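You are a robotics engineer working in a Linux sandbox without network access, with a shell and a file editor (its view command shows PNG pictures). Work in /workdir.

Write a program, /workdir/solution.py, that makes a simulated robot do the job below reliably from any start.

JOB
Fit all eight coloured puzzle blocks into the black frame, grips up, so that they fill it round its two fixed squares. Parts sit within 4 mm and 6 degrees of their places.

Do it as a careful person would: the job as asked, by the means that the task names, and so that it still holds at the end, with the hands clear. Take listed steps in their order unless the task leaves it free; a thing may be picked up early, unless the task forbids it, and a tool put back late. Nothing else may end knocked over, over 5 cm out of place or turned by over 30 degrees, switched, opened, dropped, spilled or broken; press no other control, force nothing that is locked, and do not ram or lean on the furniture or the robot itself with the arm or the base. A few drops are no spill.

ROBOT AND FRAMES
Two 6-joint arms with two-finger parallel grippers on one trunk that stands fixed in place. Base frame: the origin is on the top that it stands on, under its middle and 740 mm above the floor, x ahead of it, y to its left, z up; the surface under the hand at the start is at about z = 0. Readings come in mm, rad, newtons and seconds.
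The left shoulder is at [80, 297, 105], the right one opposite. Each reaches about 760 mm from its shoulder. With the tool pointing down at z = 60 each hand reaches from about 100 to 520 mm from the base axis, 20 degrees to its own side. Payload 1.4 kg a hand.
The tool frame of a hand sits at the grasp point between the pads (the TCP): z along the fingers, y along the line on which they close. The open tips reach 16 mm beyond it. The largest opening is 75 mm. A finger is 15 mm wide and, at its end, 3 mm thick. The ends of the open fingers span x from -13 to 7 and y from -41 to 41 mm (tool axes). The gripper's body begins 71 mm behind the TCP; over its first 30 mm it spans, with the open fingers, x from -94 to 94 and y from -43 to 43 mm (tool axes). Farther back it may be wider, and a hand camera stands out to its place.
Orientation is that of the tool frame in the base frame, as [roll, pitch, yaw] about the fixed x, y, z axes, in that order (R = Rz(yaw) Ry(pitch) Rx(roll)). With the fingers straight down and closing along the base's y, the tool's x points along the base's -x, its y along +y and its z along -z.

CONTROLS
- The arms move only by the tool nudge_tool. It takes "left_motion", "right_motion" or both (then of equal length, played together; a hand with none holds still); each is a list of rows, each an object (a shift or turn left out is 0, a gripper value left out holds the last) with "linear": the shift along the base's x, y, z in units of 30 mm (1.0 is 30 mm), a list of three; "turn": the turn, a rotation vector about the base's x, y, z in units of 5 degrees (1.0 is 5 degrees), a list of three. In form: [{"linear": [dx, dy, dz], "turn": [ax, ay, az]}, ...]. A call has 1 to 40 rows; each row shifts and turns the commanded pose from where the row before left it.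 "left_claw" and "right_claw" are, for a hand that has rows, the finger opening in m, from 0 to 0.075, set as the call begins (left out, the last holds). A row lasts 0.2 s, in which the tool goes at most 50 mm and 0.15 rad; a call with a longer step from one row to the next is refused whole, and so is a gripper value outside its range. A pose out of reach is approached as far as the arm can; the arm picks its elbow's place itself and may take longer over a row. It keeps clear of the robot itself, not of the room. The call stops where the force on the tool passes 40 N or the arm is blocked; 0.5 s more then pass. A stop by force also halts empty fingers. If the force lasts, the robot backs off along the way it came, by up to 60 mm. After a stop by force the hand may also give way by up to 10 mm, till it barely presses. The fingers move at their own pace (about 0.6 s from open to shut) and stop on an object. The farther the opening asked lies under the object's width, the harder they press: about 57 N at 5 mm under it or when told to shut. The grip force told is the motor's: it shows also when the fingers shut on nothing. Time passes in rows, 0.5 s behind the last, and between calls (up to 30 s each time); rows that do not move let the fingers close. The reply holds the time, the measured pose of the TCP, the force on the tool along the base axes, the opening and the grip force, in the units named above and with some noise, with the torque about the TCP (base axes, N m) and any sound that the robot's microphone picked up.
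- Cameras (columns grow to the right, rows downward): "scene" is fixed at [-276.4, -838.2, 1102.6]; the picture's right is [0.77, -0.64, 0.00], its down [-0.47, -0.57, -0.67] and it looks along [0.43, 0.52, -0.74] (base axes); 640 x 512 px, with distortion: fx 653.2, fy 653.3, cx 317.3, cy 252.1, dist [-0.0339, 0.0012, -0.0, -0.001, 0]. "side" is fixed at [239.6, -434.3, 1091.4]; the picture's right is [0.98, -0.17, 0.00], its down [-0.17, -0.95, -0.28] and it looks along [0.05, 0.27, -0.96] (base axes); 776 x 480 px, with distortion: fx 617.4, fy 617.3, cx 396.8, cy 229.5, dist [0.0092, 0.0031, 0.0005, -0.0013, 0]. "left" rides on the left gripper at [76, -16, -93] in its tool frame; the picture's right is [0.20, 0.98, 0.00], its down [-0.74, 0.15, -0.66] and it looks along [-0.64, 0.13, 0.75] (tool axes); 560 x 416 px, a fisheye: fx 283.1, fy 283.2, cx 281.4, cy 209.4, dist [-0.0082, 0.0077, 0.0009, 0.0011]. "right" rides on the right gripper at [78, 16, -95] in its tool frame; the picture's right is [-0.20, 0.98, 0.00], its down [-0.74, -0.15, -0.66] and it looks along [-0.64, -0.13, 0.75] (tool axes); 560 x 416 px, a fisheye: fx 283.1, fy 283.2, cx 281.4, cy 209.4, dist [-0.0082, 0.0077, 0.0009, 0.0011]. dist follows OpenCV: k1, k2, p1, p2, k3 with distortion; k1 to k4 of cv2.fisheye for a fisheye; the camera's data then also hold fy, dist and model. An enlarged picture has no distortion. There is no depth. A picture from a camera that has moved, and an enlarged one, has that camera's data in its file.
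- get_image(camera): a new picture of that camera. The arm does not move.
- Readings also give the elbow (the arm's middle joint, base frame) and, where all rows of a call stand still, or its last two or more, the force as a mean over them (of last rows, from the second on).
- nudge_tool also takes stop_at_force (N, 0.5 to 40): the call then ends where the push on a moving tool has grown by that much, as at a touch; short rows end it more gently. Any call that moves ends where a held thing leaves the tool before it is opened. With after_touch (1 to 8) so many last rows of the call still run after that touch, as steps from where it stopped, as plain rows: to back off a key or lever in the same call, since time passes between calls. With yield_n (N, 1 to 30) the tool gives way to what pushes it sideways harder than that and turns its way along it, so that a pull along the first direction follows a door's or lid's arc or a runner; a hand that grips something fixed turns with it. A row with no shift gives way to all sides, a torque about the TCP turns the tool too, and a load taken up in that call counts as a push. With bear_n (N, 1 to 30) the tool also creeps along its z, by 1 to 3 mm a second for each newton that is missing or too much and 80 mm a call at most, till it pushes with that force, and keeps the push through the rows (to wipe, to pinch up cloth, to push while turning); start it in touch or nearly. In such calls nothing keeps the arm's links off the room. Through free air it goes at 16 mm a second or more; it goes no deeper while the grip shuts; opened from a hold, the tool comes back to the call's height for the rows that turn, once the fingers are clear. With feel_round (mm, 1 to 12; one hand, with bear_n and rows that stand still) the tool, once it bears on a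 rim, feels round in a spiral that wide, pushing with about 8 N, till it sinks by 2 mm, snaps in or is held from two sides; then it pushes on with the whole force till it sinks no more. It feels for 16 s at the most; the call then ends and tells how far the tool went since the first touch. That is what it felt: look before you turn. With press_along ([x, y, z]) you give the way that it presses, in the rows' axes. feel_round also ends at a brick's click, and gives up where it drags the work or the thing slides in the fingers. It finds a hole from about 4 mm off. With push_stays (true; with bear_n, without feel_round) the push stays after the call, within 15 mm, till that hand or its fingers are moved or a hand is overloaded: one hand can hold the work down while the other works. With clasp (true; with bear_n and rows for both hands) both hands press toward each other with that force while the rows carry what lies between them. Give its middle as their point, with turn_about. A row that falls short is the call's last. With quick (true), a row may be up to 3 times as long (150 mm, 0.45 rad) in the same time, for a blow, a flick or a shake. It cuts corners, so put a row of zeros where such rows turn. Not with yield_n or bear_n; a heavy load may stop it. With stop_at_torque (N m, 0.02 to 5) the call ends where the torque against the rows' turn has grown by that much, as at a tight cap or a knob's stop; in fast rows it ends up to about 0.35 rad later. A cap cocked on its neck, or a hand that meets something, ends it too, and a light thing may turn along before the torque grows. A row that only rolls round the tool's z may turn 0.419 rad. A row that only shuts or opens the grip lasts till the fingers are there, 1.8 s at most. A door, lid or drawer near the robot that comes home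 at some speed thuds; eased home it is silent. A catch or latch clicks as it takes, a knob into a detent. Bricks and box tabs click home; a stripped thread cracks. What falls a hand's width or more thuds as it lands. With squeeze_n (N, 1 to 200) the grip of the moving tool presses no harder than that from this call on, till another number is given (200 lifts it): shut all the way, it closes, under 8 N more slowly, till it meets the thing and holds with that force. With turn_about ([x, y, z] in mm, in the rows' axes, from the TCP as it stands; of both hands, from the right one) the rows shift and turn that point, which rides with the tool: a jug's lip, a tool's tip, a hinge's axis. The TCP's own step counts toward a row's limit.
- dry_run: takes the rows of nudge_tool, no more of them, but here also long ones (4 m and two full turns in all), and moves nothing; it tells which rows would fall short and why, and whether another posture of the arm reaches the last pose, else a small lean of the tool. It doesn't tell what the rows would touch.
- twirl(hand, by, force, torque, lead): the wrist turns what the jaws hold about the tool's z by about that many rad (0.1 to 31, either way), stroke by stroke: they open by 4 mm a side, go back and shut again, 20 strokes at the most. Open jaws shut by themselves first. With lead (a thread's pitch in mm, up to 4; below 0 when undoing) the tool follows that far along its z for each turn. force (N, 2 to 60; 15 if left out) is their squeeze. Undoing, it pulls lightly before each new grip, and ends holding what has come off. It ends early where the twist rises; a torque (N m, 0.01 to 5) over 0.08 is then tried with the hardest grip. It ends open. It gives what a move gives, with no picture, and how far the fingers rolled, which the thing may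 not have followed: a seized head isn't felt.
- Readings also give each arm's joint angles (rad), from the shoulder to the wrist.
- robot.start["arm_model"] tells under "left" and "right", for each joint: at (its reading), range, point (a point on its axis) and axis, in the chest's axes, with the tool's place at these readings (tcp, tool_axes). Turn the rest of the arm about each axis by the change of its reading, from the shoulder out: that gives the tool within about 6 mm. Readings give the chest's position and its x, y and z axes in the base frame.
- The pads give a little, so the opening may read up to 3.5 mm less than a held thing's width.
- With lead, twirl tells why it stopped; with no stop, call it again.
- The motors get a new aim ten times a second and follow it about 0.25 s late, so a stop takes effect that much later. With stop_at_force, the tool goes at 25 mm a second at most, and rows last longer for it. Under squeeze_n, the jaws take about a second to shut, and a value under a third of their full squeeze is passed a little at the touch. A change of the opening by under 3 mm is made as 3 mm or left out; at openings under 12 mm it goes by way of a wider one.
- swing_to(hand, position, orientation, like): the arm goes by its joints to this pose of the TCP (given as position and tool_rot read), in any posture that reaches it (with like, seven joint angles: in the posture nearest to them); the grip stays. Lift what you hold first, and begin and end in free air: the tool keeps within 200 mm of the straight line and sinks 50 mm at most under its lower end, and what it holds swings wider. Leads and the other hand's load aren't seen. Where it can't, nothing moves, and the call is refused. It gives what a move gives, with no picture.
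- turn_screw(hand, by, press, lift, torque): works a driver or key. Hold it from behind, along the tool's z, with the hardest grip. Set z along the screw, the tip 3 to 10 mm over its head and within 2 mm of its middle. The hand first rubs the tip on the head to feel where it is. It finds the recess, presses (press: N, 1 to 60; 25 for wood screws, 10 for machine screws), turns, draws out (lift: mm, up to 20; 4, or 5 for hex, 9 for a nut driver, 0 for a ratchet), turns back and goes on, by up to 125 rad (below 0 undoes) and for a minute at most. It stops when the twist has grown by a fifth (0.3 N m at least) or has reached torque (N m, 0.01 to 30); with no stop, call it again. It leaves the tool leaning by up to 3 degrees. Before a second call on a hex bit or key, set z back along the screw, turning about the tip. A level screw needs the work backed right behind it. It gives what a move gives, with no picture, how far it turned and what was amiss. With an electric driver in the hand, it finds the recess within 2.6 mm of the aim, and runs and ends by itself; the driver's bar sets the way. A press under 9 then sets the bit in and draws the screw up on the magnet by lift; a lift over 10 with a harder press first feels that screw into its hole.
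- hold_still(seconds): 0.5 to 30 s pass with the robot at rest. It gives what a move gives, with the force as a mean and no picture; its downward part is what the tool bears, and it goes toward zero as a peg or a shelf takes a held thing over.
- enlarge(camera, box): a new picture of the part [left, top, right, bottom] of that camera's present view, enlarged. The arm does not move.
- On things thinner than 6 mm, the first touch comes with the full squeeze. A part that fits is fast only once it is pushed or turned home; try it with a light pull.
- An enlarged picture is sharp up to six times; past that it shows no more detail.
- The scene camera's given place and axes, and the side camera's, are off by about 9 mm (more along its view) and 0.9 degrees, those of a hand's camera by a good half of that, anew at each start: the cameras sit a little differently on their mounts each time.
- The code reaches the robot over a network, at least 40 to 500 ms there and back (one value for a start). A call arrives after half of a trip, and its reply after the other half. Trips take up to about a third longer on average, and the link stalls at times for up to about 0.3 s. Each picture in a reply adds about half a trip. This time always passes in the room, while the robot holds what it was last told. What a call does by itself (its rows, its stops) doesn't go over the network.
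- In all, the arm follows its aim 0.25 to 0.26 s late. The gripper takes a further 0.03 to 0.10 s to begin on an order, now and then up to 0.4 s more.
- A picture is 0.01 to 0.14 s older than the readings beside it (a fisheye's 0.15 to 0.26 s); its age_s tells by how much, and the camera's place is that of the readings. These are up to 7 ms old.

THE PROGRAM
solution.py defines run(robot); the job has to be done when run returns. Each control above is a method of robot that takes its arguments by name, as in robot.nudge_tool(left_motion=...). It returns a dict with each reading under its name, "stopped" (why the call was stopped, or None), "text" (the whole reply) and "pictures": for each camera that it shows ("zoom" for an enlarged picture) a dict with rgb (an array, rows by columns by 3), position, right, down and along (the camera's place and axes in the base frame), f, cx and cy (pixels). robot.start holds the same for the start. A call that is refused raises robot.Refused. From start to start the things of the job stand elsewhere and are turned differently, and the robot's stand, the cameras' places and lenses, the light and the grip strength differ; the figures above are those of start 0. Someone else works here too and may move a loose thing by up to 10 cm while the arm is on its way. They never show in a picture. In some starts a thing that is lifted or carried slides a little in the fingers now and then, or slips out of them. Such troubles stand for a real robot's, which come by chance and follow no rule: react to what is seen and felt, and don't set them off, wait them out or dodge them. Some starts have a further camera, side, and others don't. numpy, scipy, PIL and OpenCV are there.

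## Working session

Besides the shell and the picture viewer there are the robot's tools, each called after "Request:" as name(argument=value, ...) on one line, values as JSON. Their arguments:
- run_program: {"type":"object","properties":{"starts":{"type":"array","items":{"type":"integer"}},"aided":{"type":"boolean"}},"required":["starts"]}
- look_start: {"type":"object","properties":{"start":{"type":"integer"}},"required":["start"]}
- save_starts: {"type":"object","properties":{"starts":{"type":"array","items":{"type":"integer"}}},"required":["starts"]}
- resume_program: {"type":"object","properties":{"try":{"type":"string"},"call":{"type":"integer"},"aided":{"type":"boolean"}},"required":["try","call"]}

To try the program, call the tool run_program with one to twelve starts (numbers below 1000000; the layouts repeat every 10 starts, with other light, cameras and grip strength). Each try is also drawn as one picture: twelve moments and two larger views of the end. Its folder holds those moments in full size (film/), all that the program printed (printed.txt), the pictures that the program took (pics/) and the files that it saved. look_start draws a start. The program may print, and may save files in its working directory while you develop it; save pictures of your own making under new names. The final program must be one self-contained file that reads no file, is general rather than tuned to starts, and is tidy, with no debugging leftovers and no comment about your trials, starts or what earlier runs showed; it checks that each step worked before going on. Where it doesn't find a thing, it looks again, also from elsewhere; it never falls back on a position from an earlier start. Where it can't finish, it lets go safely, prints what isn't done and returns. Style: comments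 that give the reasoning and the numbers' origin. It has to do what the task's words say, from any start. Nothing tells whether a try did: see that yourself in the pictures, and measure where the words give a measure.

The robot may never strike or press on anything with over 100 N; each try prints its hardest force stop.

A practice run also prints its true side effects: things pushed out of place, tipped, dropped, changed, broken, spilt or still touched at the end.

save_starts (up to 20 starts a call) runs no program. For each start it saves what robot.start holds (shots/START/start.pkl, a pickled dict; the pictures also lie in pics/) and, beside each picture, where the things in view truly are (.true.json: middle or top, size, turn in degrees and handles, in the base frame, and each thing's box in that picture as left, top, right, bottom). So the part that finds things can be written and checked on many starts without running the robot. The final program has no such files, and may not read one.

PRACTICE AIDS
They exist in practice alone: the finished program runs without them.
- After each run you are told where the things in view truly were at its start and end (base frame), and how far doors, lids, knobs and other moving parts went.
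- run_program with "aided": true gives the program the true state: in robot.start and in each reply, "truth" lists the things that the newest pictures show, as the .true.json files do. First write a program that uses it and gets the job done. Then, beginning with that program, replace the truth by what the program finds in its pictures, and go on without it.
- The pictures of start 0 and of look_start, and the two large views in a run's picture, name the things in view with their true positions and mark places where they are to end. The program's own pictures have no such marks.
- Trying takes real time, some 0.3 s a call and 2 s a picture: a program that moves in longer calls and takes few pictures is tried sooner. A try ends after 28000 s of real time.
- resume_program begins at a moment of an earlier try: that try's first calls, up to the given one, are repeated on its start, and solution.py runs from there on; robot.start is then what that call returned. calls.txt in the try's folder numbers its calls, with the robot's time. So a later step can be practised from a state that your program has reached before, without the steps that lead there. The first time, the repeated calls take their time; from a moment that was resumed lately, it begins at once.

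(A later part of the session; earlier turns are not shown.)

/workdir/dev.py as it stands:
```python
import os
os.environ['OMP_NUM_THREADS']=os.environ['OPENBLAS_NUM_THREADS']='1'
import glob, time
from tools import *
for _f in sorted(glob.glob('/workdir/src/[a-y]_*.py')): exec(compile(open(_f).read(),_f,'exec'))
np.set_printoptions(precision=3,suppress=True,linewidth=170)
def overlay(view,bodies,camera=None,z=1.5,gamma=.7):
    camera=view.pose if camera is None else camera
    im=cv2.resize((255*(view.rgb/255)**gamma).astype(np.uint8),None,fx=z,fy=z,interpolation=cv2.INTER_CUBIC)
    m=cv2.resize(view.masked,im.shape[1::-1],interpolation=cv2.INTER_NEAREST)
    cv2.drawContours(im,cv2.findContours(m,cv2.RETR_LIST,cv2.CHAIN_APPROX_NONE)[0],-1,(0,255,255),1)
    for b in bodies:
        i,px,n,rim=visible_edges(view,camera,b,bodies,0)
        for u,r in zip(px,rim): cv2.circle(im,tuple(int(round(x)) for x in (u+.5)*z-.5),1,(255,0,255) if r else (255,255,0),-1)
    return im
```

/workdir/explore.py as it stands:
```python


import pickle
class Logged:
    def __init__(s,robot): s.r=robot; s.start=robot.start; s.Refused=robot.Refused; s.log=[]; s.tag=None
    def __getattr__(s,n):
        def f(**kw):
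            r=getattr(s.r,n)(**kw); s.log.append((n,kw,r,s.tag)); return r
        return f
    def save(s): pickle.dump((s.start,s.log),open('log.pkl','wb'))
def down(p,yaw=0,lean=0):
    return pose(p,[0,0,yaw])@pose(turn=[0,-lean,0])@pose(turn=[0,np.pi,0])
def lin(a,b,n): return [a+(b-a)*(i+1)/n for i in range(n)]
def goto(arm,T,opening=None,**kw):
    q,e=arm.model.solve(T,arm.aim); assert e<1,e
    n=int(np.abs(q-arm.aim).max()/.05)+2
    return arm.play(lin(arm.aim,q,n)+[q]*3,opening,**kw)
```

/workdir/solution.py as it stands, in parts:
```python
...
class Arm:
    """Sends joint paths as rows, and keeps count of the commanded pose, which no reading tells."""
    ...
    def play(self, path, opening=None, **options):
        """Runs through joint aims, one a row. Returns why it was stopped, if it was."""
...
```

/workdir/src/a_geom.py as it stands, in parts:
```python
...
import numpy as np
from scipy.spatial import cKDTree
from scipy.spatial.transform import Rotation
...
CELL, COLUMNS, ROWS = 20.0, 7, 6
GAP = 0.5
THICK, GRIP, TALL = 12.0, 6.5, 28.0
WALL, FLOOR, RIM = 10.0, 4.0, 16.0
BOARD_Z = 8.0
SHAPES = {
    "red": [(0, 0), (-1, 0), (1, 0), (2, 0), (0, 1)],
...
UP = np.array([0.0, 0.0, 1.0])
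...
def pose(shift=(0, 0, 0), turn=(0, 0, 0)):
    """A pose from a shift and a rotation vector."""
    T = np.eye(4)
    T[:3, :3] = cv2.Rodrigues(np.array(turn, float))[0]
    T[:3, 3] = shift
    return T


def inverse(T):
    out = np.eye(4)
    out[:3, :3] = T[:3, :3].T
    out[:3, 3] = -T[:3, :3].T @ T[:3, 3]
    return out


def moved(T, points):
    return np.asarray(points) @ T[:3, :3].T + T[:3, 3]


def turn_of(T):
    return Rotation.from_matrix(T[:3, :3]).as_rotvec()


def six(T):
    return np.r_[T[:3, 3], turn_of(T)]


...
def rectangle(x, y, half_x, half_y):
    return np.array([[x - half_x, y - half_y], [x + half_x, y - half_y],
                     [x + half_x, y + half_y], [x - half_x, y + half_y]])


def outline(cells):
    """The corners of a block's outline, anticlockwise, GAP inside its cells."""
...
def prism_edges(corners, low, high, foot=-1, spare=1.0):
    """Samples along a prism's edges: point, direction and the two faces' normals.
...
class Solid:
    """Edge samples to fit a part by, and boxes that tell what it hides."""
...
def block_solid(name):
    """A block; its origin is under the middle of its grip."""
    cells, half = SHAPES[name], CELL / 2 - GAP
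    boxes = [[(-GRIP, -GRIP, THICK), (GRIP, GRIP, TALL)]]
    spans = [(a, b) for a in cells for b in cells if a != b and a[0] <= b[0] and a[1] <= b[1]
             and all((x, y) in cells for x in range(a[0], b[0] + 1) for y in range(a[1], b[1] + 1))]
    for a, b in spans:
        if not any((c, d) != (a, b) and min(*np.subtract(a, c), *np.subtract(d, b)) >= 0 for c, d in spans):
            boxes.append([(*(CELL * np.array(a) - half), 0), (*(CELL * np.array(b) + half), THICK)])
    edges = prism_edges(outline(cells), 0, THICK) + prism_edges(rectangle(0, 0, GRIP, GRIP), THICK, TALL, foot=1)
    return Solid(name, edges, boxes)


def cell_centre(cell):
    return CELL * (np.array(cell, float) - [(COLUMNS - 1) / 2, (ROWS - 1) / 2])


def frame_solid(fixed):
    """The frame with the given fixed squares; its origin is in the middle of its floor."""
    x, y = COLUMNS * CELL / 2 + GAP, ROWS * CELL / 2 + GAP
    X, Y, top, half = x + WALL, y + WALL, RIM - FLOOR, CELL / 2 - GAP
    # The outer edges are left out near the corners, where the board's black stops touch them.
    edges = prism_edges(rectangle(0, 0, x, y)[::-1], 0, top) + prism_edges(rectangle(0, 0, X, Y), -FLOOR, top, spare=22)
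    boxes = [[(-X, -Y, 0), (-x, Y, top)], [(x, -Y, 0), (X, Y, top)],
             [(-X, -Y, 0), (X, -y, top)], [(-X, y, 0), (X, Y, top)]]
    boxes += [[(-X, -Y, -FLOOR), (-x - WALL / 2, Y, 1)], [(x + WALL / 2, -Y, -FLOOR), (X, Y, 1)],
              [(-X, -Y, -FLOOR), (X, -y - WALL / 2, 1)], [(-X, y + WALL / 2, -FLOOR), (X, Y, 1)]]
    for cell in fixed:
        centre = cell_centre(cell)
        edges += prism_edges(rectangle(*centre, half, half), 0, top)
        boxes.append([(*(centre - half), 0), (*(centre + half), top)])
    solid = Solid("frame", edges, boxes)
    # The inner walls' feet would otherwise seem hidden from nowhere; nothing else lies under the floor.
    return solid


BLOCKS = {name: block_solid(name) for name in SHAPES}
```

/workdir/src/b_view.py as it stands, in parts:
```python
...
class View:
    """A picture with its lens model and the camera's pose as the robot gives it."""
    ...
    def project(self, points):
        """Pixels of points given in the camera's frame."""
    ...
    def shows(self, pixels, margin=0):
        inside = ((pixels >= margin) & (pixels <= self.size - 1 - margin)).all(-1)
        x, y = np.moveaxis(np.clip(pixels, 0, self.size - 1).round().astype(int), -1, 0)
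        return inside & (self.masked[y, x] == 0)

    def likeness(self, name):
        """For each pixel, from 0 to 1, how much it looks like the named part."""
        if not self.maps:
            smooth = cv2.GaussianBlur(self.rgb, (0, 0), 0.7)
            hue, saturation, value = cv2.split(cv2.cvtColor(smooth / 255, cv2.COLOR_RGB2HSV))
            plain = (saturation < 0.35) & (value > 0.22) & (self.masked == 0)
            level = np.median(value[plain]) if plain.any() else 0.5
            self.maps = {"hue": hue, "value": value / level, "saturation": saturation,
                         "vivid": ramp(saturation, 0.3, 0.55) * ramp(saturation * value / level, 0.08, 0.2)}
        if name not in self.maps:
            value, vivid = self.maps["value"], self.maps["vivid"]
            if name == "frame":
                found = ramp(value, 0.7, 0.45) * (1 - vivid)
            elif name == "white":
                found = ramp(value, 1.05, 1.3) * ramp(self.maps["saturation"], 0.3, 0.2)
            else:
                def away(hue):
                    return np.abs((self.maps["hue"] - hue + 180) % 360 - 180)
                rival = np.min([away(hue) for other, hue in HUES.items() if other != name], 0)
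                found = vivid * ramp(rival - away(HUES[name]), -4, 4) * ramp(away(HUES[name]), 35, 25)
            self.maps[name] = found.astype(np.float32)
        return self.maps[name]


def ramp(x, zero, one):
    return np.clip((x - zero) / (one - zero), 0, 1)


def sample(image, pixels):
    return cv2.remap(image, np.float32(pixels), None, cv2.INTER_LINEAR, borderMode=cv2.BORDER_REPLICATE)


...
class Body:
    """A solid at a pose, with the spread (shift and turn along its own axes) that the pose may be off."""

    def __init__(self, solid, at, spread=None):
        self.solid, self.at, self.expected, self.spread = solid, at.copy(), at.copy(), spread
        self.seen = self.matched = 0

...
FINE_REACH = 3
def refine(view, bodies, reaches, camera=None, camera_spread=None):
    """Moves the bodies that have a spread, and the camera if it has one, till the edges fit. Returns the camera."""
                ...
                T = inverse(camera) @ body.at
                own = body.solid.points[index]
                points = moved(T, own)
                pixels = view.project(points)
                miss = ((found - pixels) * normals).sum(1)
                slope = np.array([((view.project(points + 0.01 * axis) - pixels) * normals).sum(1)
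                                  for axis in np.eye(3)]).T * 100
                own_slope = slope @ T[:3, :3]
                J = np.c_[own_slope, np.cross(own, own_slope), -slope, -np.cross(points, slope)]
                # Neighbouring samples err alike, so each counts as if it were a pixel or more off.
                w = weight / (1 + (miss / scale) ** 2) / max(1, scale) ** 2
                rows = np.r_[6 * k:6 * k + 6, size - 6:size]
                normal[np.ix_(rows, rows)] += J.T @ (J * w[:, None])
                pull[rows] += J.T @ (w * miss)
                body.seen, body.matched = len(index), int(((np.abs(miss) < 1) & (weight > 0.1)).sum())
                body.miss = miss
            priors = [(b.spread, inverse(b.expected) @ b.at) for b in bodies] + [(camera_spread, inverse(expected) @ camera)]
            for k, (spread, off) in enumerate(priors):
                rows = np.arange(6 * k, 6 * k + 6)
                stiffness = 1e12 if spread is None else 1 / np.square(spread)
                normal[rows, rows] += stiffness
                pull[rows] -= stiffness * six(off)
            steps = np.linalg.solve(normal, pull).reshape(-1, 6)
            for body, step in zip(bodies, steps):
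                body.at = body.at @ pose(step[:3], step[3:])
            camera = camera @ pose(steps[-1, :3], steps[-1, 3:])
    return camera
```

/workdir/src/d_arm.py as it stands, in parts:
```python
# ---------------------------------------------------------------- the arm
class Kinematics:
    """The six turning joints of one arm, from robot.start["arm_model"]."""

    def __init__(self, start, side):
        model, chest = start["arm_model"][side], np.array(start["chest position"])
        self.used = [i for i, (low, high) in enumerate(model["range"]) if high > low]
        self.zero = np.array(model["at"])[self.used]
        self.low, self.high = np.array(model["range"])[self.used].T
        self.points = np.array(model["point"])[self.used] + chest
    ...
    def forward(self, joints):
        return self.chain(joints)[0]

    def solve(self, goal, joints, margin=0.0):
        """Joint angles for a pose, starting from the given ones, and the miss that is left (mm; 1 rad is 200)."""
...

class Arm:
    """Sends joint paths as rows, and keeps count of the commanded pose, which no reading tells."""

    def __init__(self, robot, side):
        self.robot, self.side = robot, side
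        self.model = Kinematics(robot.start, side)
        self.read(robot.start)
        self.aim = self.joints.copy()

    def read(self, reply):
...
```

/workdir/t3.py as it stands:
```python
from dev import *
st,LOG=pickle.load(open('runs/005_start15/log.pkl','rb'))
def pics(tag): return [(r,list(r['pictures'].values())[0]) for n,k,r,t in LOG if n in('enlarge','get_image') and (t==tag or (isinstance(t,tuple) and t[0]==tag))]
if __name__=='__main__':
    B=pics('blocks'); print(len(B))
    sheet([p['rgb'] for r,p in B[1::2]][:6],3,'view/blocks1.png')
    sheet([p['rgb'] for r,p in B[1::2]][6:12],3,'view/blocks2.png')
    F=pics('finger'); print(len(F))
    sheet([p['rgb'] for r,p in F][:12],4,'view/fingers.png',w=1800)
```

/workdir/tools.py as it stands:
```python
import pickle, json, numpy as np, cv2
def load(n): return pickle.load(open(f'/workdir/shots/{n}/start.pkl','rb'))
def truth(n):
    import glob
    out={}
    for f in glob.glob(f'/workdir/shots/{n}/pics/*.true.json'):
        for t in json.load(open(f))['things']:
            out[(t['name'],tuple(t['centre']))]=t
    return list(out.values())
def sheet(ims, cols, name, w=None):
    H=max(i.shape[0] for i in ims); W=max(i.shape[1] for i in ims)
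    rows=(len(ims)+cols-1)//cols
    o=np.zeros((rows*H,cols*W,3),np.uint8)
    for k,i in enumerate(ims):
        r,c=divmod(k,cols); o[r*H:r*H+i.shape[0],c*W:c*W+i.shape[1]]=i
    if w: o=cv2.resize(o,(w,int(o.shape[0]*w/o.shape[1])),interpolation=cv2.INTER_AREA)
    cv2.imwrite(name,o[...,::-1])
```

View /workdir/view/white.png

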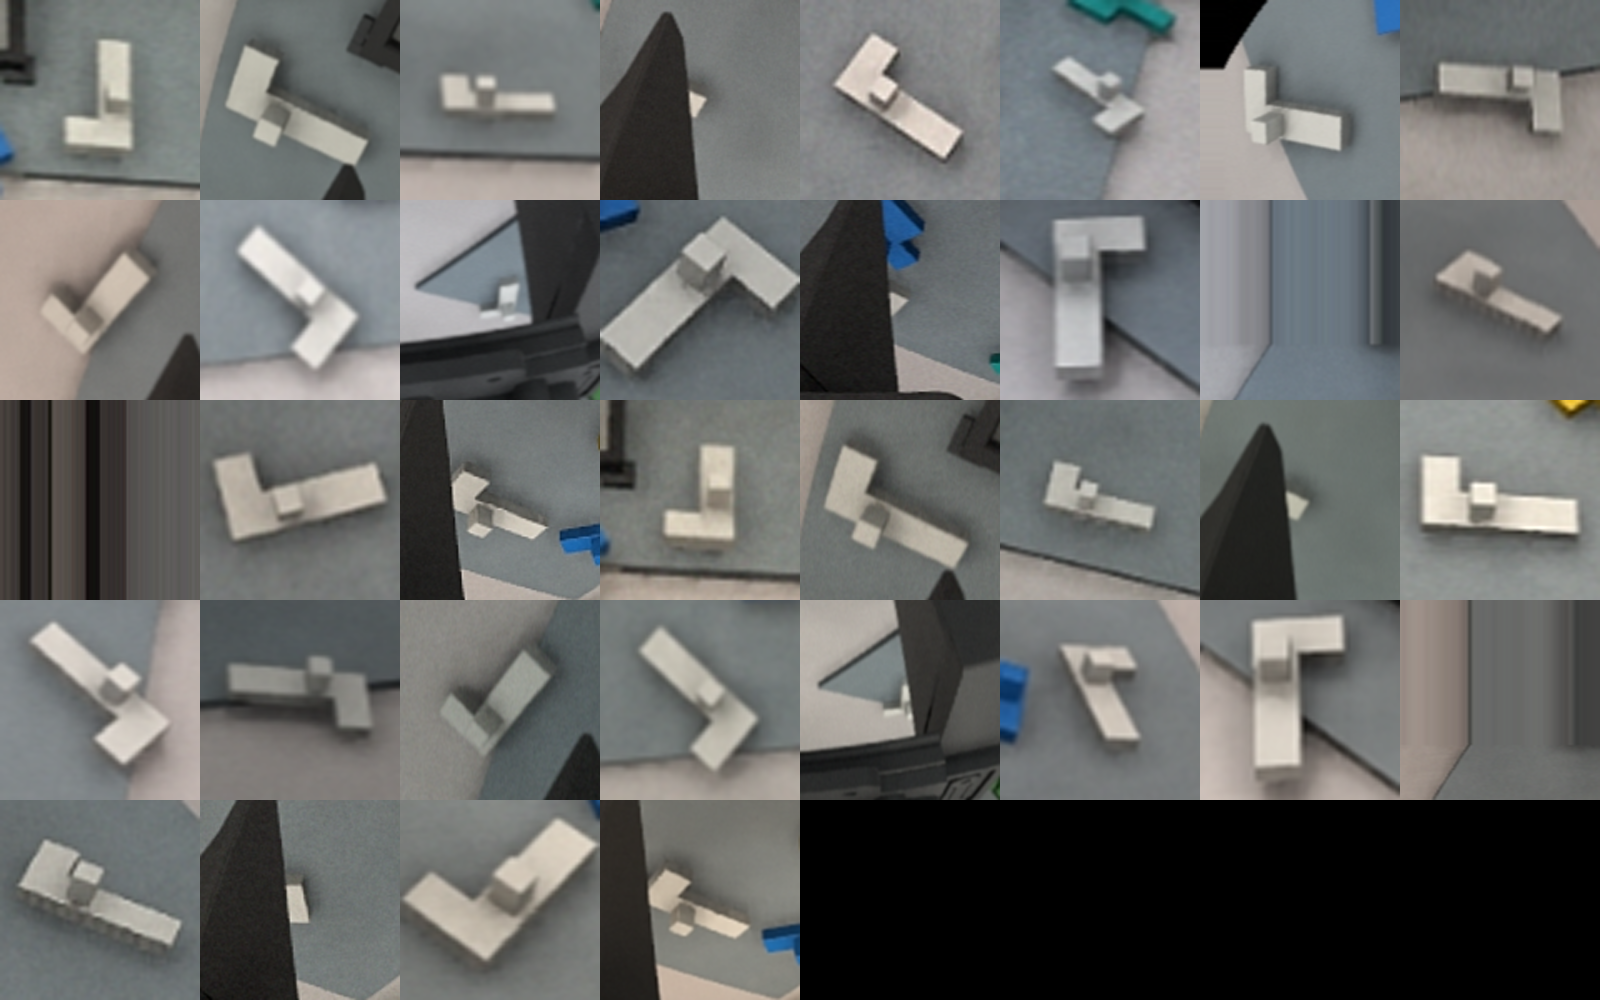

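```bash
cd /workdir; python - <<'E'
s=open('src/a_geom.py').read()
s=s.replace('''GAP = 0.5
THICK, GRIP, TALL = 12.0, 6.5, 28.0
WALL, FLOOR, RIM = 10.0, 4.0, 16.0
BOARD_Z = 8.0
''','''GAP = 0.5
FOOT, THICK, GRIP, TALL = 1.2, 10.6, 6.2, 27.7
WALL, RIM = 10.2, 10.3
BOARD_Z, FLOOR_Z = 8.0, 13.5
''')
s=s.replace("*(CELL * np.array(a) - half), 0), (","*(CELL * np.array(a) - half), FOOT), (")
s=s.replace("prism_edges(outline(cells), 0, THICK)","prism_edges(outline(cells), FOOT, THICK)")
a=s.index('def frame_solid'); b=s.index('BLOCKS =')
s=s[:a]+'''def frame_solid(fixed):
    """The frame with the given fixed squares; its origin is in the middle of its floor."""
    x, y = COLUMNS * CELL / 2 + GAP, ROWS * CELL / 2 + GAP
    X, Y, half = x + WALL, y + WALL, CELL / 2 - GAP
    # The outer edges are left out near the corners, where the board's black stops touch them.
    edges = prism_edges(rectangle(0, 0, x, y)[::-1], 0, RIM) + prism_edges(rectangle(0, 0, X, Y), 0, RIM, spare=22)
    boxes = [[(-X, -Y, 0), (-x, Y, RIM)], [(x, -Y, 0), (X, Y, RIM)],
             [(-X, -Y, 0), (X, -y, RIM)], [(-X, y, 0), (X, Y, RIM)]]
    for cell in fixed:
        centre = cell_centre(cell)
        edges += prism_edges(rectangle(*centre, half, half), 0, SQUARE)
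        boxes.append([(*(centre - half), 0), (*(centre + half), SQUARE)])
    return Solid("frame", edges, boxes)


'''+s[b:]
s=s.replace("WALL, RIM = 10.2, 10.3","WALL, RIM, SQUARE = 10.2, 10.3, 9.6")
open('src/a_geom.py','w').write(s)
s=open('src/b_view.py').read()
s=s.replace('''found = ramp(value, 1.05, 1.3) * ramp(self.maps["saturation"], 0.3, 0.2)''','''found = np.log(value * (1 - self.maps["saturation"]) + 0.2)''')
s=s.replace("                body.miss = miss\n","")
open('src/b_view.py','w').write(s)
E
cat > src/c_find.py <<'E'


# ---------------------------------------------------------------- finding a part anywhere in a picture
PIXEL, TILE = 2.0, 200  # mm: the grain of the view from above, and the tiles it is searched in


def from_above(view, name, centre, half, z):
    """The likeness map as seen from above on the height z, and where the picture covers it."""
    steps = np.arange(-half, half + 1) * PIXEL
    x, y = np.meshgrid(centre[0] + steps, centre[1] + steps)
    pixels = view.project(moved(inverse(view.pose), np.dstack([x, y, np.full_like(x, z)])))
    seen, likeness = view.shows(pixels), sample(view.likeness(name), pixels)
    if name == "white":
        # White is as light as the table: what marks it is a light strip narrower than 30 mm.
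        disc = cv2.getStructuringElement(cv2.MORPH_ELLIPSE, (15, 15))
        likeness = ramp(cv2.morphologyEx(likeness, cv2.MORPH_TOPHAT, disc), 0.03, 0.25)
    return likeness, seen


def stencil(solid, yaw, slant, half, level):
    """Weights that give 1 for the solid's silhouette on a clear ground and 0 for any even ground."""
    corners = moved(pose(turn=yaw * UP), solid.corners)
    if solid.name == "white":
        corners = corners[:, 1::2]  # only its top faces are light
    flat = (corners[..., :2] + (corners[..., 2:] - level) * slant) / PIXEL + half
    inside = np.zeros((2 * half + 1,) * 2, np.uint8)
    for box in flat:
        cv2.fillConvexPoly(inside, cv2.convexHull(np.int32(box * 16)), 1, shift=4)
    ring = cv2.dilate(inside, np.ones((7, 7), np.uint8)) - inside
    return np.float32(inside / inside.sum() - ring / ring.sum())


def guesses(view, solid, centre, radius, z):
    """Flat poses on the height z that the picture suggests for a solid, the best first."""
    reach = round((np.abs(solid.boxes).max() * 1.42 + 20) / PIXEL)
    half, eye, found = round(TILE / 2 / PIXEL), view.pose[:3, 3], []
    count = int(np.ceil(2 * radius / TILE))
    for tile in itertools.product((np.arange(count) - (count - 1) / 2) * TILE, repeat=2):
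        middle = centre[:2] + np.array(tile)
        likeness, seen = from_above(view, solid.name, middle, half + reach, z + THICK)
        slant = (middle - eye[:2]) / (eye[2] - z)
        if (likeness * seen).sum() * PIXEL ** 2 < CELL ** 2:
            continue
        likeness[~seen] = 0.25
        slant /= max(1, np.linalg.norm(slant) / 2)
        for yaw in np.radians(np.arange(0, 180, 6) if solid.name == "frame" else np.arange(0, 360, 12)):
            scores = cv2.matchTemplate(likeness, stencil(solid, yaw, slant, reach, THICK), cv2.TM_CCORR)
            _, score, _, spot = cv2.minMaxLoc(scores)
            found.append((score, yaw, middle + (np.array(spot) - half) * PIXEL))
    kept = []
    for score, yaw, place in sorted(found, key=lambda guess: -guess[0]):
        if score > 0.3 and all(np.linalg.norm(place - p) > 15 or np.cos(yaw - a) < 0.9 for _, a, p in kept):
            kept.append((score, yaw, place))
    return [(score, pose([*place, z], yaw * UP)) for score, yaw, place in kept]


def reaches_for(view, point, distance):
    """Shrinking search lengths in pixels, from that of the given distance in mm at the point."""
    reach = distance * view.focal[0] / np.linalg.norm(point - view.pose[:3, 3])
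    steps = []
    while reach > FINE_REACH + 1:
        steps.append(round(reach))
        reach *= 0.65
    return steps + [FINE_REACH + 1, FINE_REACH, 2, 2]


def search(view, solid, centre, radius, z, tries=5):
    """The best fit of a solid within a radius of a place, or None."""
    best = None
    for score, at in guesses(view, solid, centre, radius, z)[:tries]:
        body = Body(solid, at, [20, 20, 6, 0.15, 0.15, 0.3])
        refine(view, [body], [r for r in reaches_for(view, at[:3, 3], 9) for _ in range(1 + (r > FINE_REACH))])
        body.score = score
        if best is None or body.matched * body.support > best.matched * best.support:
            best = body
        if best.support > 0.7:
            break
    return best
E
cat > t10.py <<'E'
from dev import *
import sys
cam=sys.argv[1]; ims=[]
for n in map(int,sys.argv[2:]):
    s=load(n); v=View(s['pictures'][cam]); T=[t for t in truth(n) if t['name']=='puzzle block']; t0=time.time(); out=[]; B=[]
    for name,solid in [('frame',frame_solid([])),*BLOCKS.items()]:
        b=search(v,solid,np.array([400,-150.]),500,FLOOR_Z if name=='frame' else BOARD_Z)
        if b is None: out.append(name+' -'); continue
        c=moved(b.at,solid.corners.reshape(-1,3).max(0)/2+solid.corners.reshape(-1,3).min(0)/2)
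        d=min(np.hypot(*(c-t['centre'])[:2]) for t in (T if name!='frame' else [t for t in truth(n) if 'frame' in t['name']]))
        out.append(f'{name[:3]} {b.score:.2f}/{b.support:.2f}/{b.seen}/{d:.0f}'); B.append(b)
    print(n,f'{time.time()-t0:.1f}s',' '.join(out)); ims.append(overlay(v,B,z=1.5))
sheet(ims[:4],2,'view/s.png')
E
python t10.py scene $(seq 0 19)
```

```text
0 4.1s fra 0.64/0.88/333/10 red 0.78/0.92/154/27 ora 0.83/0.91/88/21 yel 0.82/0.85/92/13 gre 0.31/0.72/57/18 tea 0.73/0.99/142/15 blu 0.87/0.95/95/15 pur 0.66/0.93/81/22 whi 0.77/0.91/58/14
1 3.5s fra 0.59/0.93/256/17 red 0.82/0.96/101/15 ora 0.81/0.84/122/15 yel 0.67/0.71/119/30 gre 0.79/0.80/95/24 tea 0.76/1.00/61/39 blu 0.81/0.95/95/24 purple - whi 0.64/1.00/55/30
2 4.3s fra 0.61/0.97/268/12 red 0.75/0.91/132/12 ora 0.84/0.95/59/13 yel 0.88/0.93/59/12 gre 0.81/0.96/110/11 tea 0.73/0.93/98/14 blu 0.85/0.92/74/14 pur 0.67/0.98/109/14 whi 0.86/0.86/78/14
3 3.6s fra 0.37/0.77/88/2 red 0.75/0.86/126/18 ora 0.80/0.98/58/18 yel 0.82/0.77/111/15 gre 0.75/0.87/94/16 tea 0.79/0.84/115/12 blu 0.84/0.87/100/11 pur 0.69/0.93/94/13 whi 0.74/0.82/98/10
4 3.6s frame - red 0.81/0.97/58/17 ora 0.87/0.83/89/15 yel 0.78/0.97/119/18 gre 0.79/0.95/94/17 tea 0.76/0.96/54/17 blu 0.82/0.96/118/17 pur 0.57/0.94/81/15 whi 0.76/0.81/85/16
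5 5.1s fra 0.36/0.96/265/10 red 0.82/0.89/94/16 ora 0.76/0.83/87/15 yel 0.79/0.99/98/10 gre 0.77/0.93/87/11 tea 0.81/0.97/93/10 blu 0.84/1.00/83/9 pur 0.61/0.87/89/13 whi 0.88/0.93/119/9
6 5.3s fra 0.51/0.83/504/14 red 0.75/0.90/154/13 ora 0.82/0.99/78/14 yel 0.83/1.00/73/14 gre 0.35/0.59/115/13 tea 0.85/0.91/132/14 blu 0.89/0.99/111/14 pur 0.38/0.50/114/24 whi 0.80/0.91/103/14
7 4.8s fra 0.52/0.78/421/4 red 0.76/0.94/143/2 ora 0.85/0.90/114/0 yel 0.81/0.93/116/4 gre 0.35/0.64/74/1 tea 0.87/0.98/142/5 blu 0.90/0.98/60/4 pur 0.81/0.97/146/2 whi 0.71/0.95/129/2
8 4.7s fra 0.48/0.84/269/5 red 0.66/0.91/162/2 ora 0.88/1.00/67/5 yellow - gre 0.79/0.90/115/5 tea 0.79/0.95/137/7 blu 0.81/0.97/95/7 pur 0.52/0.68/123/6 whi 0.71/0.78/121/5
9 5.0s frame - red - ora 0.70/1.00/77/12 yel 0.83/0.76/85/8 gre 0.82/1.00/52/10 tea 0.36/0.75/106/4 blu 0.84/0.99/96/10 pur 0.67/1.00/54/10 whi 0.80/0.85/67/8
10 5.5s fra 0.69/0.95/340/19 red 0.78/0.94/158/20 ora 0.67/0.79/110/17 yel 0.83/0.89/127/22 gre 0.80/0.91/78/21 tea 0.70/0.95/130/25 blu 0.85/0.92/102/18 pur 0.30/0.64/119/18 whi 0.70/0.92/96/19
11 5.1s fra 0.42/0.71/150/46 red 0.43/0.66/73/61 ora 0.81/0.84/110/43 yel 0.80/0.85/107/54 gre 0.67/0.91/58/54 tea 0.79/1.00/55/52 blu 0.84/0.99/69/42 pur 0.50/0.88/50/38 whi 0.73/0.98/94/45
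12 5.3s fra 0.65/0.97/245/17 red 0.78/0.88/153/22 ora 0.85/0.88/110/20 yel 0.88/0.88/105/18 gre 0.82/0.91/98/20 tea 0.76/0.93/106/19 blu 0.85/0.98/55/16 pur 0.65/0.92/91/19 whi 0.85/0.98/57/17
13 5.3s fra 0.56/0.93/348/11 red 0.79/0.89/151/13 ora 0.86/0.90/117/12 yel 0.86/0.84/110/11 gre 0.77/0.93/74/12 tea 0.80/0.99/95/15 blu 0.87/0.98/54/13 pur 0.61/0.93/91/11 whi 0.80/0.91/92/13
14 4.0s fra 0.42/0.75/269/26 red 0.82/0.93/120/15 ora 0.86/0.88/113/19 yel 0.48/0.58/137/36 gre 0.80/0.87/130/21 tea 0.74/0.99/154/39 blu 0.82/0.86/109/35 purple - whi 0.65/0.96/57/27
15 3.6s fra 0.53/0.99/265/3 red 0.82/0.85/94/5 ora 0.76/0.88/92/8 yel 0.80/0.97/120/3 gre 0.79/0.91/92/4 tea 0.80/1.00/105/2 blu 0.83/1.00/95/1 pur 0.59/0.88/92/6 whi 0.86/0.81/95/1
16 5.1s fra 0.60/0.92/262/10 red 0.78/1.00/91/11 ora 0.84/0.91/133/9 yel 0.57/0.66/135/29 green - tea 0.79/0.98/85/13 blu 0.86/0.98/96/11 pur 0.71/0.96/112/11 whi 0.74/0.85/101/11
17 3.8s fra 0.42/0.83/421/32 red 0.78/0.93/138/50 ora 0.88/0.94/112/48 yel 0.85/0.95/116/33 gre 0.42/0.55/116/47 tea 0.84/0.98/127/32 blu 0.90/1.00/59/29 pur 0.79/0.91/127/37 whi 0.63/0.92/125/33
18 3.4s fra 0.38/0.68/421/12 red 0.73/0.93/160/12 ora 0.88/1.00/126/11 yel 0.85/0.99/78/14 gre 0.82/0.90/126/14 tea 0.81/0.96/154/10 blu 0.67/0.68/117/11 pur 0.70/0.92/101/9 whi 0.72/0.97/86/15
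19 3.4s fra 0.54/0.83/504/16 red 0.83/0.95/127/21 ora 0.68/0.92/145/27 yel 0.82/0.94/89/15 gre 0.45/0.64/132/24 tea 0.82/0.94/133/15 blu 0.85/0.95/114/15 pur 0.46/0.85/114/25 whi 0.71/0.84/102/14
```

```bash
cd /workdir; cat > e4.py <<'E'
def run(robot):
    np.set_printoptions(precision=1,suppress=True,linewidth=190)
    robot=Logged(robot); arm=Arm(robot,'right'); rng=np.random.default_rng(0)
    try:
        goto(arm,down([390,-237,70]),12); q0=arm.joints.copy()
        lag=np.zeros((2,6))
        for j in range(6):
            for k,sg in enumerate((1,-1)):
                d=np.eye(6)[j]*sg; c=arm.aim.copy()
                arm.play(lin(arm.aim,c-.04*d,2)+[c-.04*d]+lin(c-.04*d,c+.03*d,2)+[c+.03*d]*2); lag[k,j]=(arm.aim-arm.joints)[j]
                arm.play([c]*2)
        print(lag*1e3); mid=lag.mean(0)
        robot.tag='stair'
        for J in ([0,5],[3,4],[1],[2]):
          for sg in (1,-1):
            arm.play([arm.joints+mid]*2); a=arm.aim.copy(); q=arm.joints.copy(); out=[]
            for i in range(14):
                b=a.copy(); b[J]=(q+lag[int(sg<0)]+sg*(i*.0015-.001))[J]; arm.play([b]); out.append((arm.joints-q)[J]*1e3*sg)
            print(J,sg); print(np.array(out).T)
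        J=[0,3,4,5]
        for A,n in ((.008,1),(.012,1),(.02,1),(.012,2)):
            out=[]
            for i in range(10):
                g=q0+rng.normal(0,.003,6); a=arm.joints+mid; b=a.copy(); a[J]=(g-A+lag[1])[J]; b[J]=(g+lag[0])[J]
                arm.play([a]*3+lin(a,b,n)+[b]*2); out.append((arm.joints-g)*1e3)
                if A==.012 and n==1: robot.tag=('rep',g); robot.enlarge(camera='right',box=[130,30,430,260])
            print(A,n,np.mean(out,0)[J],np.std(out,0)[J])
    finally: robot.save()
E
cat src/[a-d]_*.py explore.py e4.py > solution.py
```

```text
(no output)
```

Request:
run_program(starts=[6])

```text
start 6: the program ran to its end; ended at 234 s after 195 calls; force stops 0; side effects: none; picture: runs/006_start6/film.png
truly, at the start (base frame, mm): puzzle block middle [157.0, 27.0, 21.0], turned -26.0 degrees; puzzle block middle [385.0, -23.0, 22.0], turned 158.0 degrees; puzzle block middle [508.0, -384.0, 22.0], turned 22.0 degrees; puzzle block middle [122.0, -88.0, 22.0], turned 120.0 degrees; puzzle block middle [582.0, -170.0, 22.0], turned -5.0 degrees; puzzle block middle [562.0, -435.0, 22.0], turned 45.0 degrees; puzzle block middle [303.0, 25.0, 22.0], turned -108.0 degrees; puzzle block middle [666.0, -311.0, 22.0], turned -79.0 degrees; orange t-shirt middle [341.0, 247.0, 34.0], its own corners (two of the hem, then the upper outer ends) [[283.0, 199.0, 2.0], [330.0, 263.0, 2.0], [427.0, 183.0, 1.0], [244.0, 264.0, 1.0]], the middle of its top edge [449.0, 267.0, 2.0], 18% lying open; puzzle frame middle [414.0, -202.0, 16.0], turned -45.0 degrees; puzzle board middle [414.0, -202.0, 7.0], turned -45.0 degrees
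truly, at the end (base frame, mm): puzzle block middle [157.0, 27.0, 21.0], turned -26.0 degrees; puzzle block middle [385.0, -23.0, 22.0], turned 158.0 degrees; puzzle block middle [508.0, -384.0, 22.0], turned 22.0 degrees; puzzle block middle [122.0, -88.0, 22.0], turned 120.0 degrees; puzzle block middle [582.0, -170.0, 22.0], turned -5.0 degrees; puzzle block middle [562.0, -435.0, 22.0], turned 45.0 degrees; puzzle block middle [303.0, 25.0, 22.0], turned -108.0 degrees; puzzle block middle [666.0, -311.0, 22.0], turned -79.0 degrees; puzzle frame middle [414.0, -202.0, 16.0], turned -45.0 degrees; puzzle board middle [414.0, -202.0, 7.0], turned -45.0 degrees; orange t-shirt middle [341.0, 247.0, 34.0], its own corners (two of the hem, then the upper outer ends) [[283.0, 199.0, 2.0], [330.0, 263.0, 2.0], [427.0, 183.0, 1.0], [244.0, 264.0, 1.0]], the middle of its top edge [449.0, 267.0, 2.0], 18% lying open
[[  4.1  17.9  14.    3.2  15.8  14.3]
 [ -1.8 -25.8  -8.6 -17.  -17.5 -16.3]]
[0, 5] 1
[[ 0.5  1.   1.6  1.7  2.2  5.4  5.9  9.2 10.  10.5 14.1 14.4 14.1 17.9]
 [ 0.5  3.   3.6  4.7  5.2  8.4  8.9 12.2 13.  13.5 17.1 17.4 19.1 21.9]]
[0, 5] -1
[[ 0.5  2.6  2.4  3.8  4.3  5.3  5.5  5.9  6.3  6.5  6.9 11.2 11.2 11.7]
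 [ 0.5  6.6  8.4  9.8 10.3 12.3 14.5 16.9 18.3 18.5 18.9 23.2 23.2 23.7]]
[3, 4] 1
[[ 0.4  1.2  1.3  1.5  1.4  3.4  3.7  3.3  8.   7.9  9.9  9.9 12.2 12.5]
 [ 2.   5.9  5.9  5.9  5.9  8.6  8.6  8.6 12.3 12.3 13.  13.  14.6 16.6]]
[3, 4] -1
[[-0.1  2.1  4.6  3.9  4.1  7.5  7.4 10.3 13.  12.8 14.4 14.2 15.7 17.2]
 [ 3.2  2.8  4.5  4.5  4.5  6.   6.  13.6 15.3 15.3 17.1 17.1 16.8 18.5]]
[1] 1
[[ 0.1  1.7  2.1  2.1  2.2  0.9  0.9  1.  13.2 13.2 13.2 13.7 13.7 13.8]]
[1] -1
[[ 1.   1.1  1.   1.1  4.5  4.8  4.5  4.9  4.9  8.6  9.3  9.5 10.9 10.5]]
[2] 1
[[ 0.5  9.4  8.   8.   8.7 14.  14.6 15.1 15.7 16.  17.3 18.2 18.2 18.7]]
[2] -1
[[ 0.8  1.   1.7  2.7  3.2  3.8  3.4  7.   7.9  8.2  9.1 10.5 14.7 14.4]]
0.008 1 [-0.6 -3.8  2.7  4.2] [2.4 4.1 2.1 1.3]
0.012 1 [-1.3 -2.2  1.4  3.3] [1.4 3.1 1.6 1.2]
0.02 1 [-2.4 -1.5 -0.2  3.5] [1.4 1.3 2.1 1.9]
0.012 2 [-1.1 -5.6 -0.7  3.1] [1.6 2.1 1.7 1.8]
```

```bash
cd /workdir; python - <<'E'
s=open('src/b_view.py').read()
s=s.replace('''    def __init__(self, solid, at, spread=None):
        self.solid, self.at, self.expected, self.spread = solid, at.copy(), at.copy(), spread
''','''    def __init__(self, solid, at, spread=None, held=False):
        self.solid, self.at, self.expected, self.spread = solid, at.copy(), at.copy(), spread
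        self.held = held  # a held body moves with the camera
''')
s=s.replace('''J = np.c_[own_slope, np.cross(own, own_slope), -slope, -np.cross(points, slope)]
''','''J = np.c_[own_slope, np.cross(own, own_slope), -slope, -np.cross(points, slope)]
                J[:, 6:] *= not body.held
''')
s=s.replace('''            for body, step in zip(bodies, steps):
                body.at = body.at @ pose(step[:3], step[3:])
            camera = camera @ pose(steps[-1, :3], steps[-1, 3:])
''','''            ride = camera @ pose(steps[-1, :3], steps[-1, 3:]) @ inverse(camera)
            camera = ride @ camera
            for body, step in zip(bodies, steps):
                body.at = body.at @ pose(step[:3], step[3:])
                if body.held:
                    body.at, body.expected = ride @ body.at, ride @ body.expected
''')
s=s.replace("            camera = ride @ camera\n","            camera = camera @ pose(steps[-1, :3], steps[-1, 3:])\n")
open('src/b_view.py','w').write(s)
s=open('src/d_arm.py').read()
a=s.index('class Arm:')
s=s[:a].rstrip()+'''

    def posture(self, goal):
        """Joint angles for a pose with some travel to spare in every joint, or None."""
        seed = np.array([self.bearing(goal[:3, 3]), 0.5, 1.3, 1.3, np.pi / 2, 0.0])
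        joints, miss = self.solve(goal, seed, margin=0.07)
        return joints if miss < 0.5 and joints[2] > BENT else None

    def bearing(self, point):
        return np.arctan2(*(point - self.points[0])[1::-1])

    def radius(self, point):
        return np.hypot(*(point - self.points[0])[:2])

    def at(self, radius, bearing, z):
        return np.array([*(self.points[0, :2] + radius * np.array([np.cos(bearing), np.sin(bearing)])), z])


class Stopped(Exception):
    """The robot ended a move early."""


class Arm:
    """Moves one arm by its joints.

    Friction leaves each joint short of its aim, by `centre` plus or minus `band` according to the way
    it last turned. Both are learnt from every move and added to the aims."""

    def __init__(self, robot, side):
        self.robot, self.side = robot, side
        self.model = Kinematics(robot.start, side)
        self.read(robot.start)
        self.aim = self.joints.copy()  # the commanded posture, which no reading tells
        self.centre, self.band = np.zeros(6), np.array([5, 22, 13, 12, 13, 14]) / 1000

    def read(self, reply):
        side = self.side
        self.tool = pose(reply[side + "_position"])
        self.tool[:3, :3] = Rotation.from_euler("xyz", reply[side + "_tool_rot"]).as_matrix()
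        # The pose is told more finely than the joint angles are.
        self.joints = self.model.solve(self.tool, np.array(reply[side + "_joint angles"])[self.model.used])[0]
        self.opening = reply[side + "_grip_width"]

    def play(self, aims, opening=None, **options):
        """Runs through joint aims, a row each, or several where one would be too long."""
        path = [self.aim]
        for aim in aims:
            step = inverse(self.model.forward(path[-1])) @ self.model.forward(aim)
            count = int(max(np.linalg.norm(step[:3, 3]) / 42, np.linalg.norm(turn_of(step)) / 0.13)) + 1
            path += list(np.linspace(path[-1], aim, count + 1)[1:])
        claw = {} if opening is None else {self.side + "_claw": opening / 1000}
        for first in range(0, len(path) - 1, 40):
            part = path[first:first + 41]
            poses = [self.model.forward(joints) for joints in part]
            rows = [{"linear": ((b[:3, 3] - a[:3, 3]) / 30).round(6).tolist(),
                     "turn": (np.degrees(turn_of(b @ inverse(a))) / 5).round(6).tolist()}
                    for a, b in zip(poses, poses[1:])]
            reply = self.robot.nudge_tool(**{self.side + "_motion": rows}, **claw, **options)
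            self.read(reply)
            self.aim = self.joints.copy() if reply["stopped"] else part[-1]
            if reply["stopped"]:
                raise Stopped(reply["stopped"])

    def follow(self, path, opening=None, learn=True, **options):
        """Takes the joints themselves along a path of postures."""
        path = np.array(path)
        turning = np.diff(path, axis=0, prepend=[self.joints])
        way = np.sign(turning) * (np.abs(path - self.joints).max(0) > 0.0015)
        aims = path + self.centre + way * self.band
        # The slack is taken up first, so that all joints set off together.
        ready = self.joints + self.centre + 0.7 * way[0] * self.band
        self.play([ready, *aims, aims[-1]], opening, **options)
        if learn:
            steady = (way[-3:] == way[-1]).all(0) & (way[-1] != 0)
            short = np.clip(path[-1] - self.joints, -0.02, 0.02) * steady
            self.centre += 0.4 * short
            self.band = np.clip(self.band + 0.12 * short * way[-1], 0.002, 0.045)

    def line(self, goal, pace):
        """Postures to a pose, `pace` mm apart; the tool swings round the shoulder and keeps its height."""
        model = self.model
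        last = model.posture(goal)
        last = model.solve(goal, self.joints, margin=0.05)[0] if last is None else last
        ends = [(model.radius(p), model.bearing(p), p[2]) for p in (self.tool[:3, 3], model.forward(last)[:3, 3])]
        length = max(np.linalg.norm(goal[:3, 3] - self.tool[:3, 3]), 250 * np.abs(last - self.joints).max())
        count = int(length / pace) + 1
        path = []
        for share in np.linspace(0, 1, count + 1)[1:-1]:
            joints = self.joints + share * (last - self.joints)
            between = model.forward(joints)
            between[:3, 3] = model.at(*np.average(ends, 0, [1 - share, share]))
            fitted, miss = model.solve(between, joints, margin=0.03)
            path.append(fitted if miss < 1 and fitted[2] > BENT else joints)
        return path + [last]

    def go(self, goal, opening=None, pace=25, **options):
        self.follow(self.line(goal, pace), opening, **options)

    def settle(self, goal, within=1.5, tries=4):
        """Corrects till the tool is within some mm of a pose (a degree counts as 1 mm)."""
        for _ in range(tries):
            off = six(inverse(self.tool) @ goal)
            if np.linalg.norm(off * [1, 1, 1, 57, 57, 57]) < within:
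                return
            self.go(goal, pace=6)

    def grip(self, opening, **options):
        """Moves the fingers while every joint rests in the middle of its slack."""
        self.play([self.joints + self.centre] * 5, opening, **options)
'''
s=s.replace('''class Kinematics:''','''BENT = 0.3  # rad: the least bend of the elbow, short of where the stretched arm loses its way


class Kinematics:''')
open('src/d_arm.py','w').write(s)
E
cat > src/e_eye.py <<'E'


# ---------------------------------------------------------------- the hand's camera
TIP_X, TIP_Y, TIP_Z = 5.5, 1.5, 16.0  # a fingertip's corner nearest the camera; y from the pad outward
# Cuts through a finger, as the camera shows it: z, x of its back, y of its inner and outer face.
FINGER = [(16, -5.5, 0, 2.8), (0, -19.5, 0, 5.3), (-13, -28, 0.9, 7.4), (-33, -41, 2.4, 15.8),
          (-54, -54, 4, 24.5), (-66, -60, 4.5, 24.5)]
LENS_RIM = 0.97  # rad off its axis, the fisheye's picture turns black


class Eye:
    """The camera on a hand. Its pictures come placed by the arm's reading, with the hand masked out."""

    def __init__(self, robot, arm):
        self.robot, self.arm = robot, arm
        self.lens = View(robot.start["pictures"][arm.side])
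        self.mount = inverse(arm.tool) @ self.lens.pose

    def look(self, points=None, margin=8):
        """The whole picture, or an enlarged one of the given points."""
        camera = self.arm.tool @ self.mount
        if points is None:
            view = View(self.robot.get_image(camera=self.arm.side)["pictures"][self.arm.side])
            pixels = np.moveaxis(np.indices(view.size), 0, -1).transpose(1, 0, 2)
            view.masked[np.linalg.norm((pixels - view.centre) / view.focal, axis=2) > LENS_RIM] = 1
        else:
            pixels = self.lens.project(moved(inverse(camera), np.reshape(points, (-1, 3))))
            low = np.clip(pixels.min(0) - margin, 0, self.lens.size - 60)
            high = np.clip(pixels.max(0) + margin, low + 60, self.lens.size)
            box = [int(x) for x in (*low, *high)]
            view = View(self.robot.enlarge(camera=self.arm.side, box=box)["pictures"]["zoom"])
        view.pose = camera
        self.mask(view)
        return view

    def mask(self, view):
        half, spare, pieces = self.arm.opening / 2, 0.9, []
        for side in (-1, 1):
            cuts = [[(x, side * (half + y), z + spare) for x in (back - spare, TIP_X + spare)
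                     for y in (inner - spare, outer + spare)] for z, back, inner, outer in FINGER]
            pieces += [a + b for a, b in zip(cuts, cuts[1:])]
        pieces += [list(itertools.product((-60, 25), (y, y + 10), (-61, -110))) for y in range(-60, 60, 10)]
        for piece in pieces:
            points = moved(inverse(self.mount), piece)
            points[:, 2] = np.maximum(points[:, 2], 8)
            cv2.fillConvexPoly(view.masked, cv2.convexHull(np.int32(view.project(points) * 4)), 1, shift=2)

    def calibrate(self):
        """Shifts the camera's mount till the fingertips are where it sees them. Needs a light ground."""
        half = self.arm.opening / 2 + TIP_Y
        view = self.look(moved(self.arm.tool, list(itertools.product([TIP_X], (-half - 22, half + 22), (-15, 45)))))
        grain = 0.1
        y, z = np.meshgrid(np.arange(-half - 20, half + 20, grain), np.arange(45, -8, -grain))
        pixels = view.project(moved(inverse(self.mount), np.dstack([np.full_like(y, TIP_X), y, z])))
        light = sample(cv2.GaussianBlur(view.rgb.max(2), (0, 0), 0.6), pixels)
        labels = cv2.connectedComponents(np.uint8(light < np.mean(np.percentile(light, [2, 60]))))[1]
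        seen = []
        for label in np.unique(labels[-1][labels[-1] > 0]):
            rows, columns = np.nonzero(labels == label)
            depth = (rows - rows.min()) * grain
            if depth.max() > 5 and np.ptp(columns[depth < 4]) * grain < 9:  # as slim as a fingertip
                column = round(columns[depth < 1.5].mean())
                seen.append((column, pixels[rows.min(), column]))
        if len(seen) != 2:
            return False
        seen = np.array([pixel for _, pixel in sorted(seen, key=lambda tip: tip[0])])
        tips = np.array([[TIP_X, -half, TIP_Z], [TIP_X, half, TIP_Z]])
        fit = least_squares(lambda shift: (view.project(moved(inverse(self.mount), tips - shift)) - seen).ravel(),
                            np.zeros(3))
        if np.abs(fit.fun).max() > 2.5 or np.linalg.norm(fit.x) > 25:
            return False
        self.mount = pose(fit.x) @ self.mount
        return True
E
sed -i 's/^from scipy.spatial import cKDTree/from scipy.optimize import least_squares\nfrom scipy.spatial import cKDTree/' src/a_geom.py
cat > t11.py <<'E'
from t3 import *
k=Kinematics(st,'right'); print(k.low,k.high,k.points[0],k.zero)
for r,z,l in [(140,35,0),(120,35,0),(100,35,0),(450,35,0),(460,35,0),(655,35,.8),(670,35,.87),(650,70,.87)]:
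    T=pose(k.at(r,.3,z),[0,0,.3])@pose(turn=[0,np.pi-l,0]); print(r,z,l,k.solve(T,np.array([.3,.5,1.3,1.3,1.57,0])))
class A: side='right'
class R:
    start=st
    def enlarge(s,**k): print(k); return {'pictures':{'zoom':s.p}}
    def get_image(s,**k): return {'pictures':{'right':s.p}}
F=pics('finger'); rb=R(); arm=Arm(rb,'right'); eye=Eye(rb,arm)
rb.p=F[3][1]; arm.opening=50; m=eye.mount.copy(); print(eye.calibrate(),(eye.mount-m)[:3,3])
ims=[]
for i,o in ((0,75),(1,75),(4,28),(5,28),(7,12),(8,12)):
    rb.p=F[i][1]; arm.opening=o; v=eye.look(None if i in(0,4,7) else arm.tool[:3,3]); ims.append(overlay(v,[],z=1))
sheet(ims,3,'view/s.png')
E
python t11.py
```

```text
[-2.583 -1.536  0.035 -1.536  0.035 -2.059] [3.019 2.059 3.054 1.536 3.107 2.059] [  59.9 -299.9   64.1] [-1.031  0.032  1.797  1.327  1.581 -1.014]
140 35 0 (array([ 0.3  , -0.285,  2.431,  0.995,  1.571, -0.   ]), np.float64(2.018055688538923e-05))
120 35 0 (array([ 0.3  , -0.375,  2.49 ,  1.027,  1.571, -0.   ]), np.float64(9.190847735701493e-05))
100 35 0 (array([ 0.3  , -0.47 ,  2.542,  1.07 ,  1.571, -0.   ]), np.float64(0.0005139053748743846))
450 35 0 (array([ 0.3  ,  1.01 ,  0.683,  1.449,  1.571, -0.   ]), np.float64(0.002278244179111178))
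460 35 0 (array([ 0.3  ,  1.124,  0.461,  1.536,  1.571, -0.   ]), np.float64(6.426584872222418))
655 35 0.8 (array([0.3  , 1.161, 0.554, 0.626, 1.571, 0.   ]), np.float64(0.0028737207538848046))
670 35 0.87 (array([0.3  , 1.169, 0.582, 0.521, 1.571, 0.   ]), np.float64(0.003523004001131047))
650 70 0.87 (array([0.3  , 1.004, 0.759, 0.508, 1.571, 0.   ]), np.float64(9.867443495020117e-05))
{'camera': 'right', 'box': [161, 123, 409, 243]}
False [0. 0. 0.]
{'camera': 'right', 'box': [273, 196, 333, 256]}
{'camera': 'right', 'box': [273, 196, 333, 256]}
{'camera': 'right', 'box': [273, 196, 333, 256]}
```

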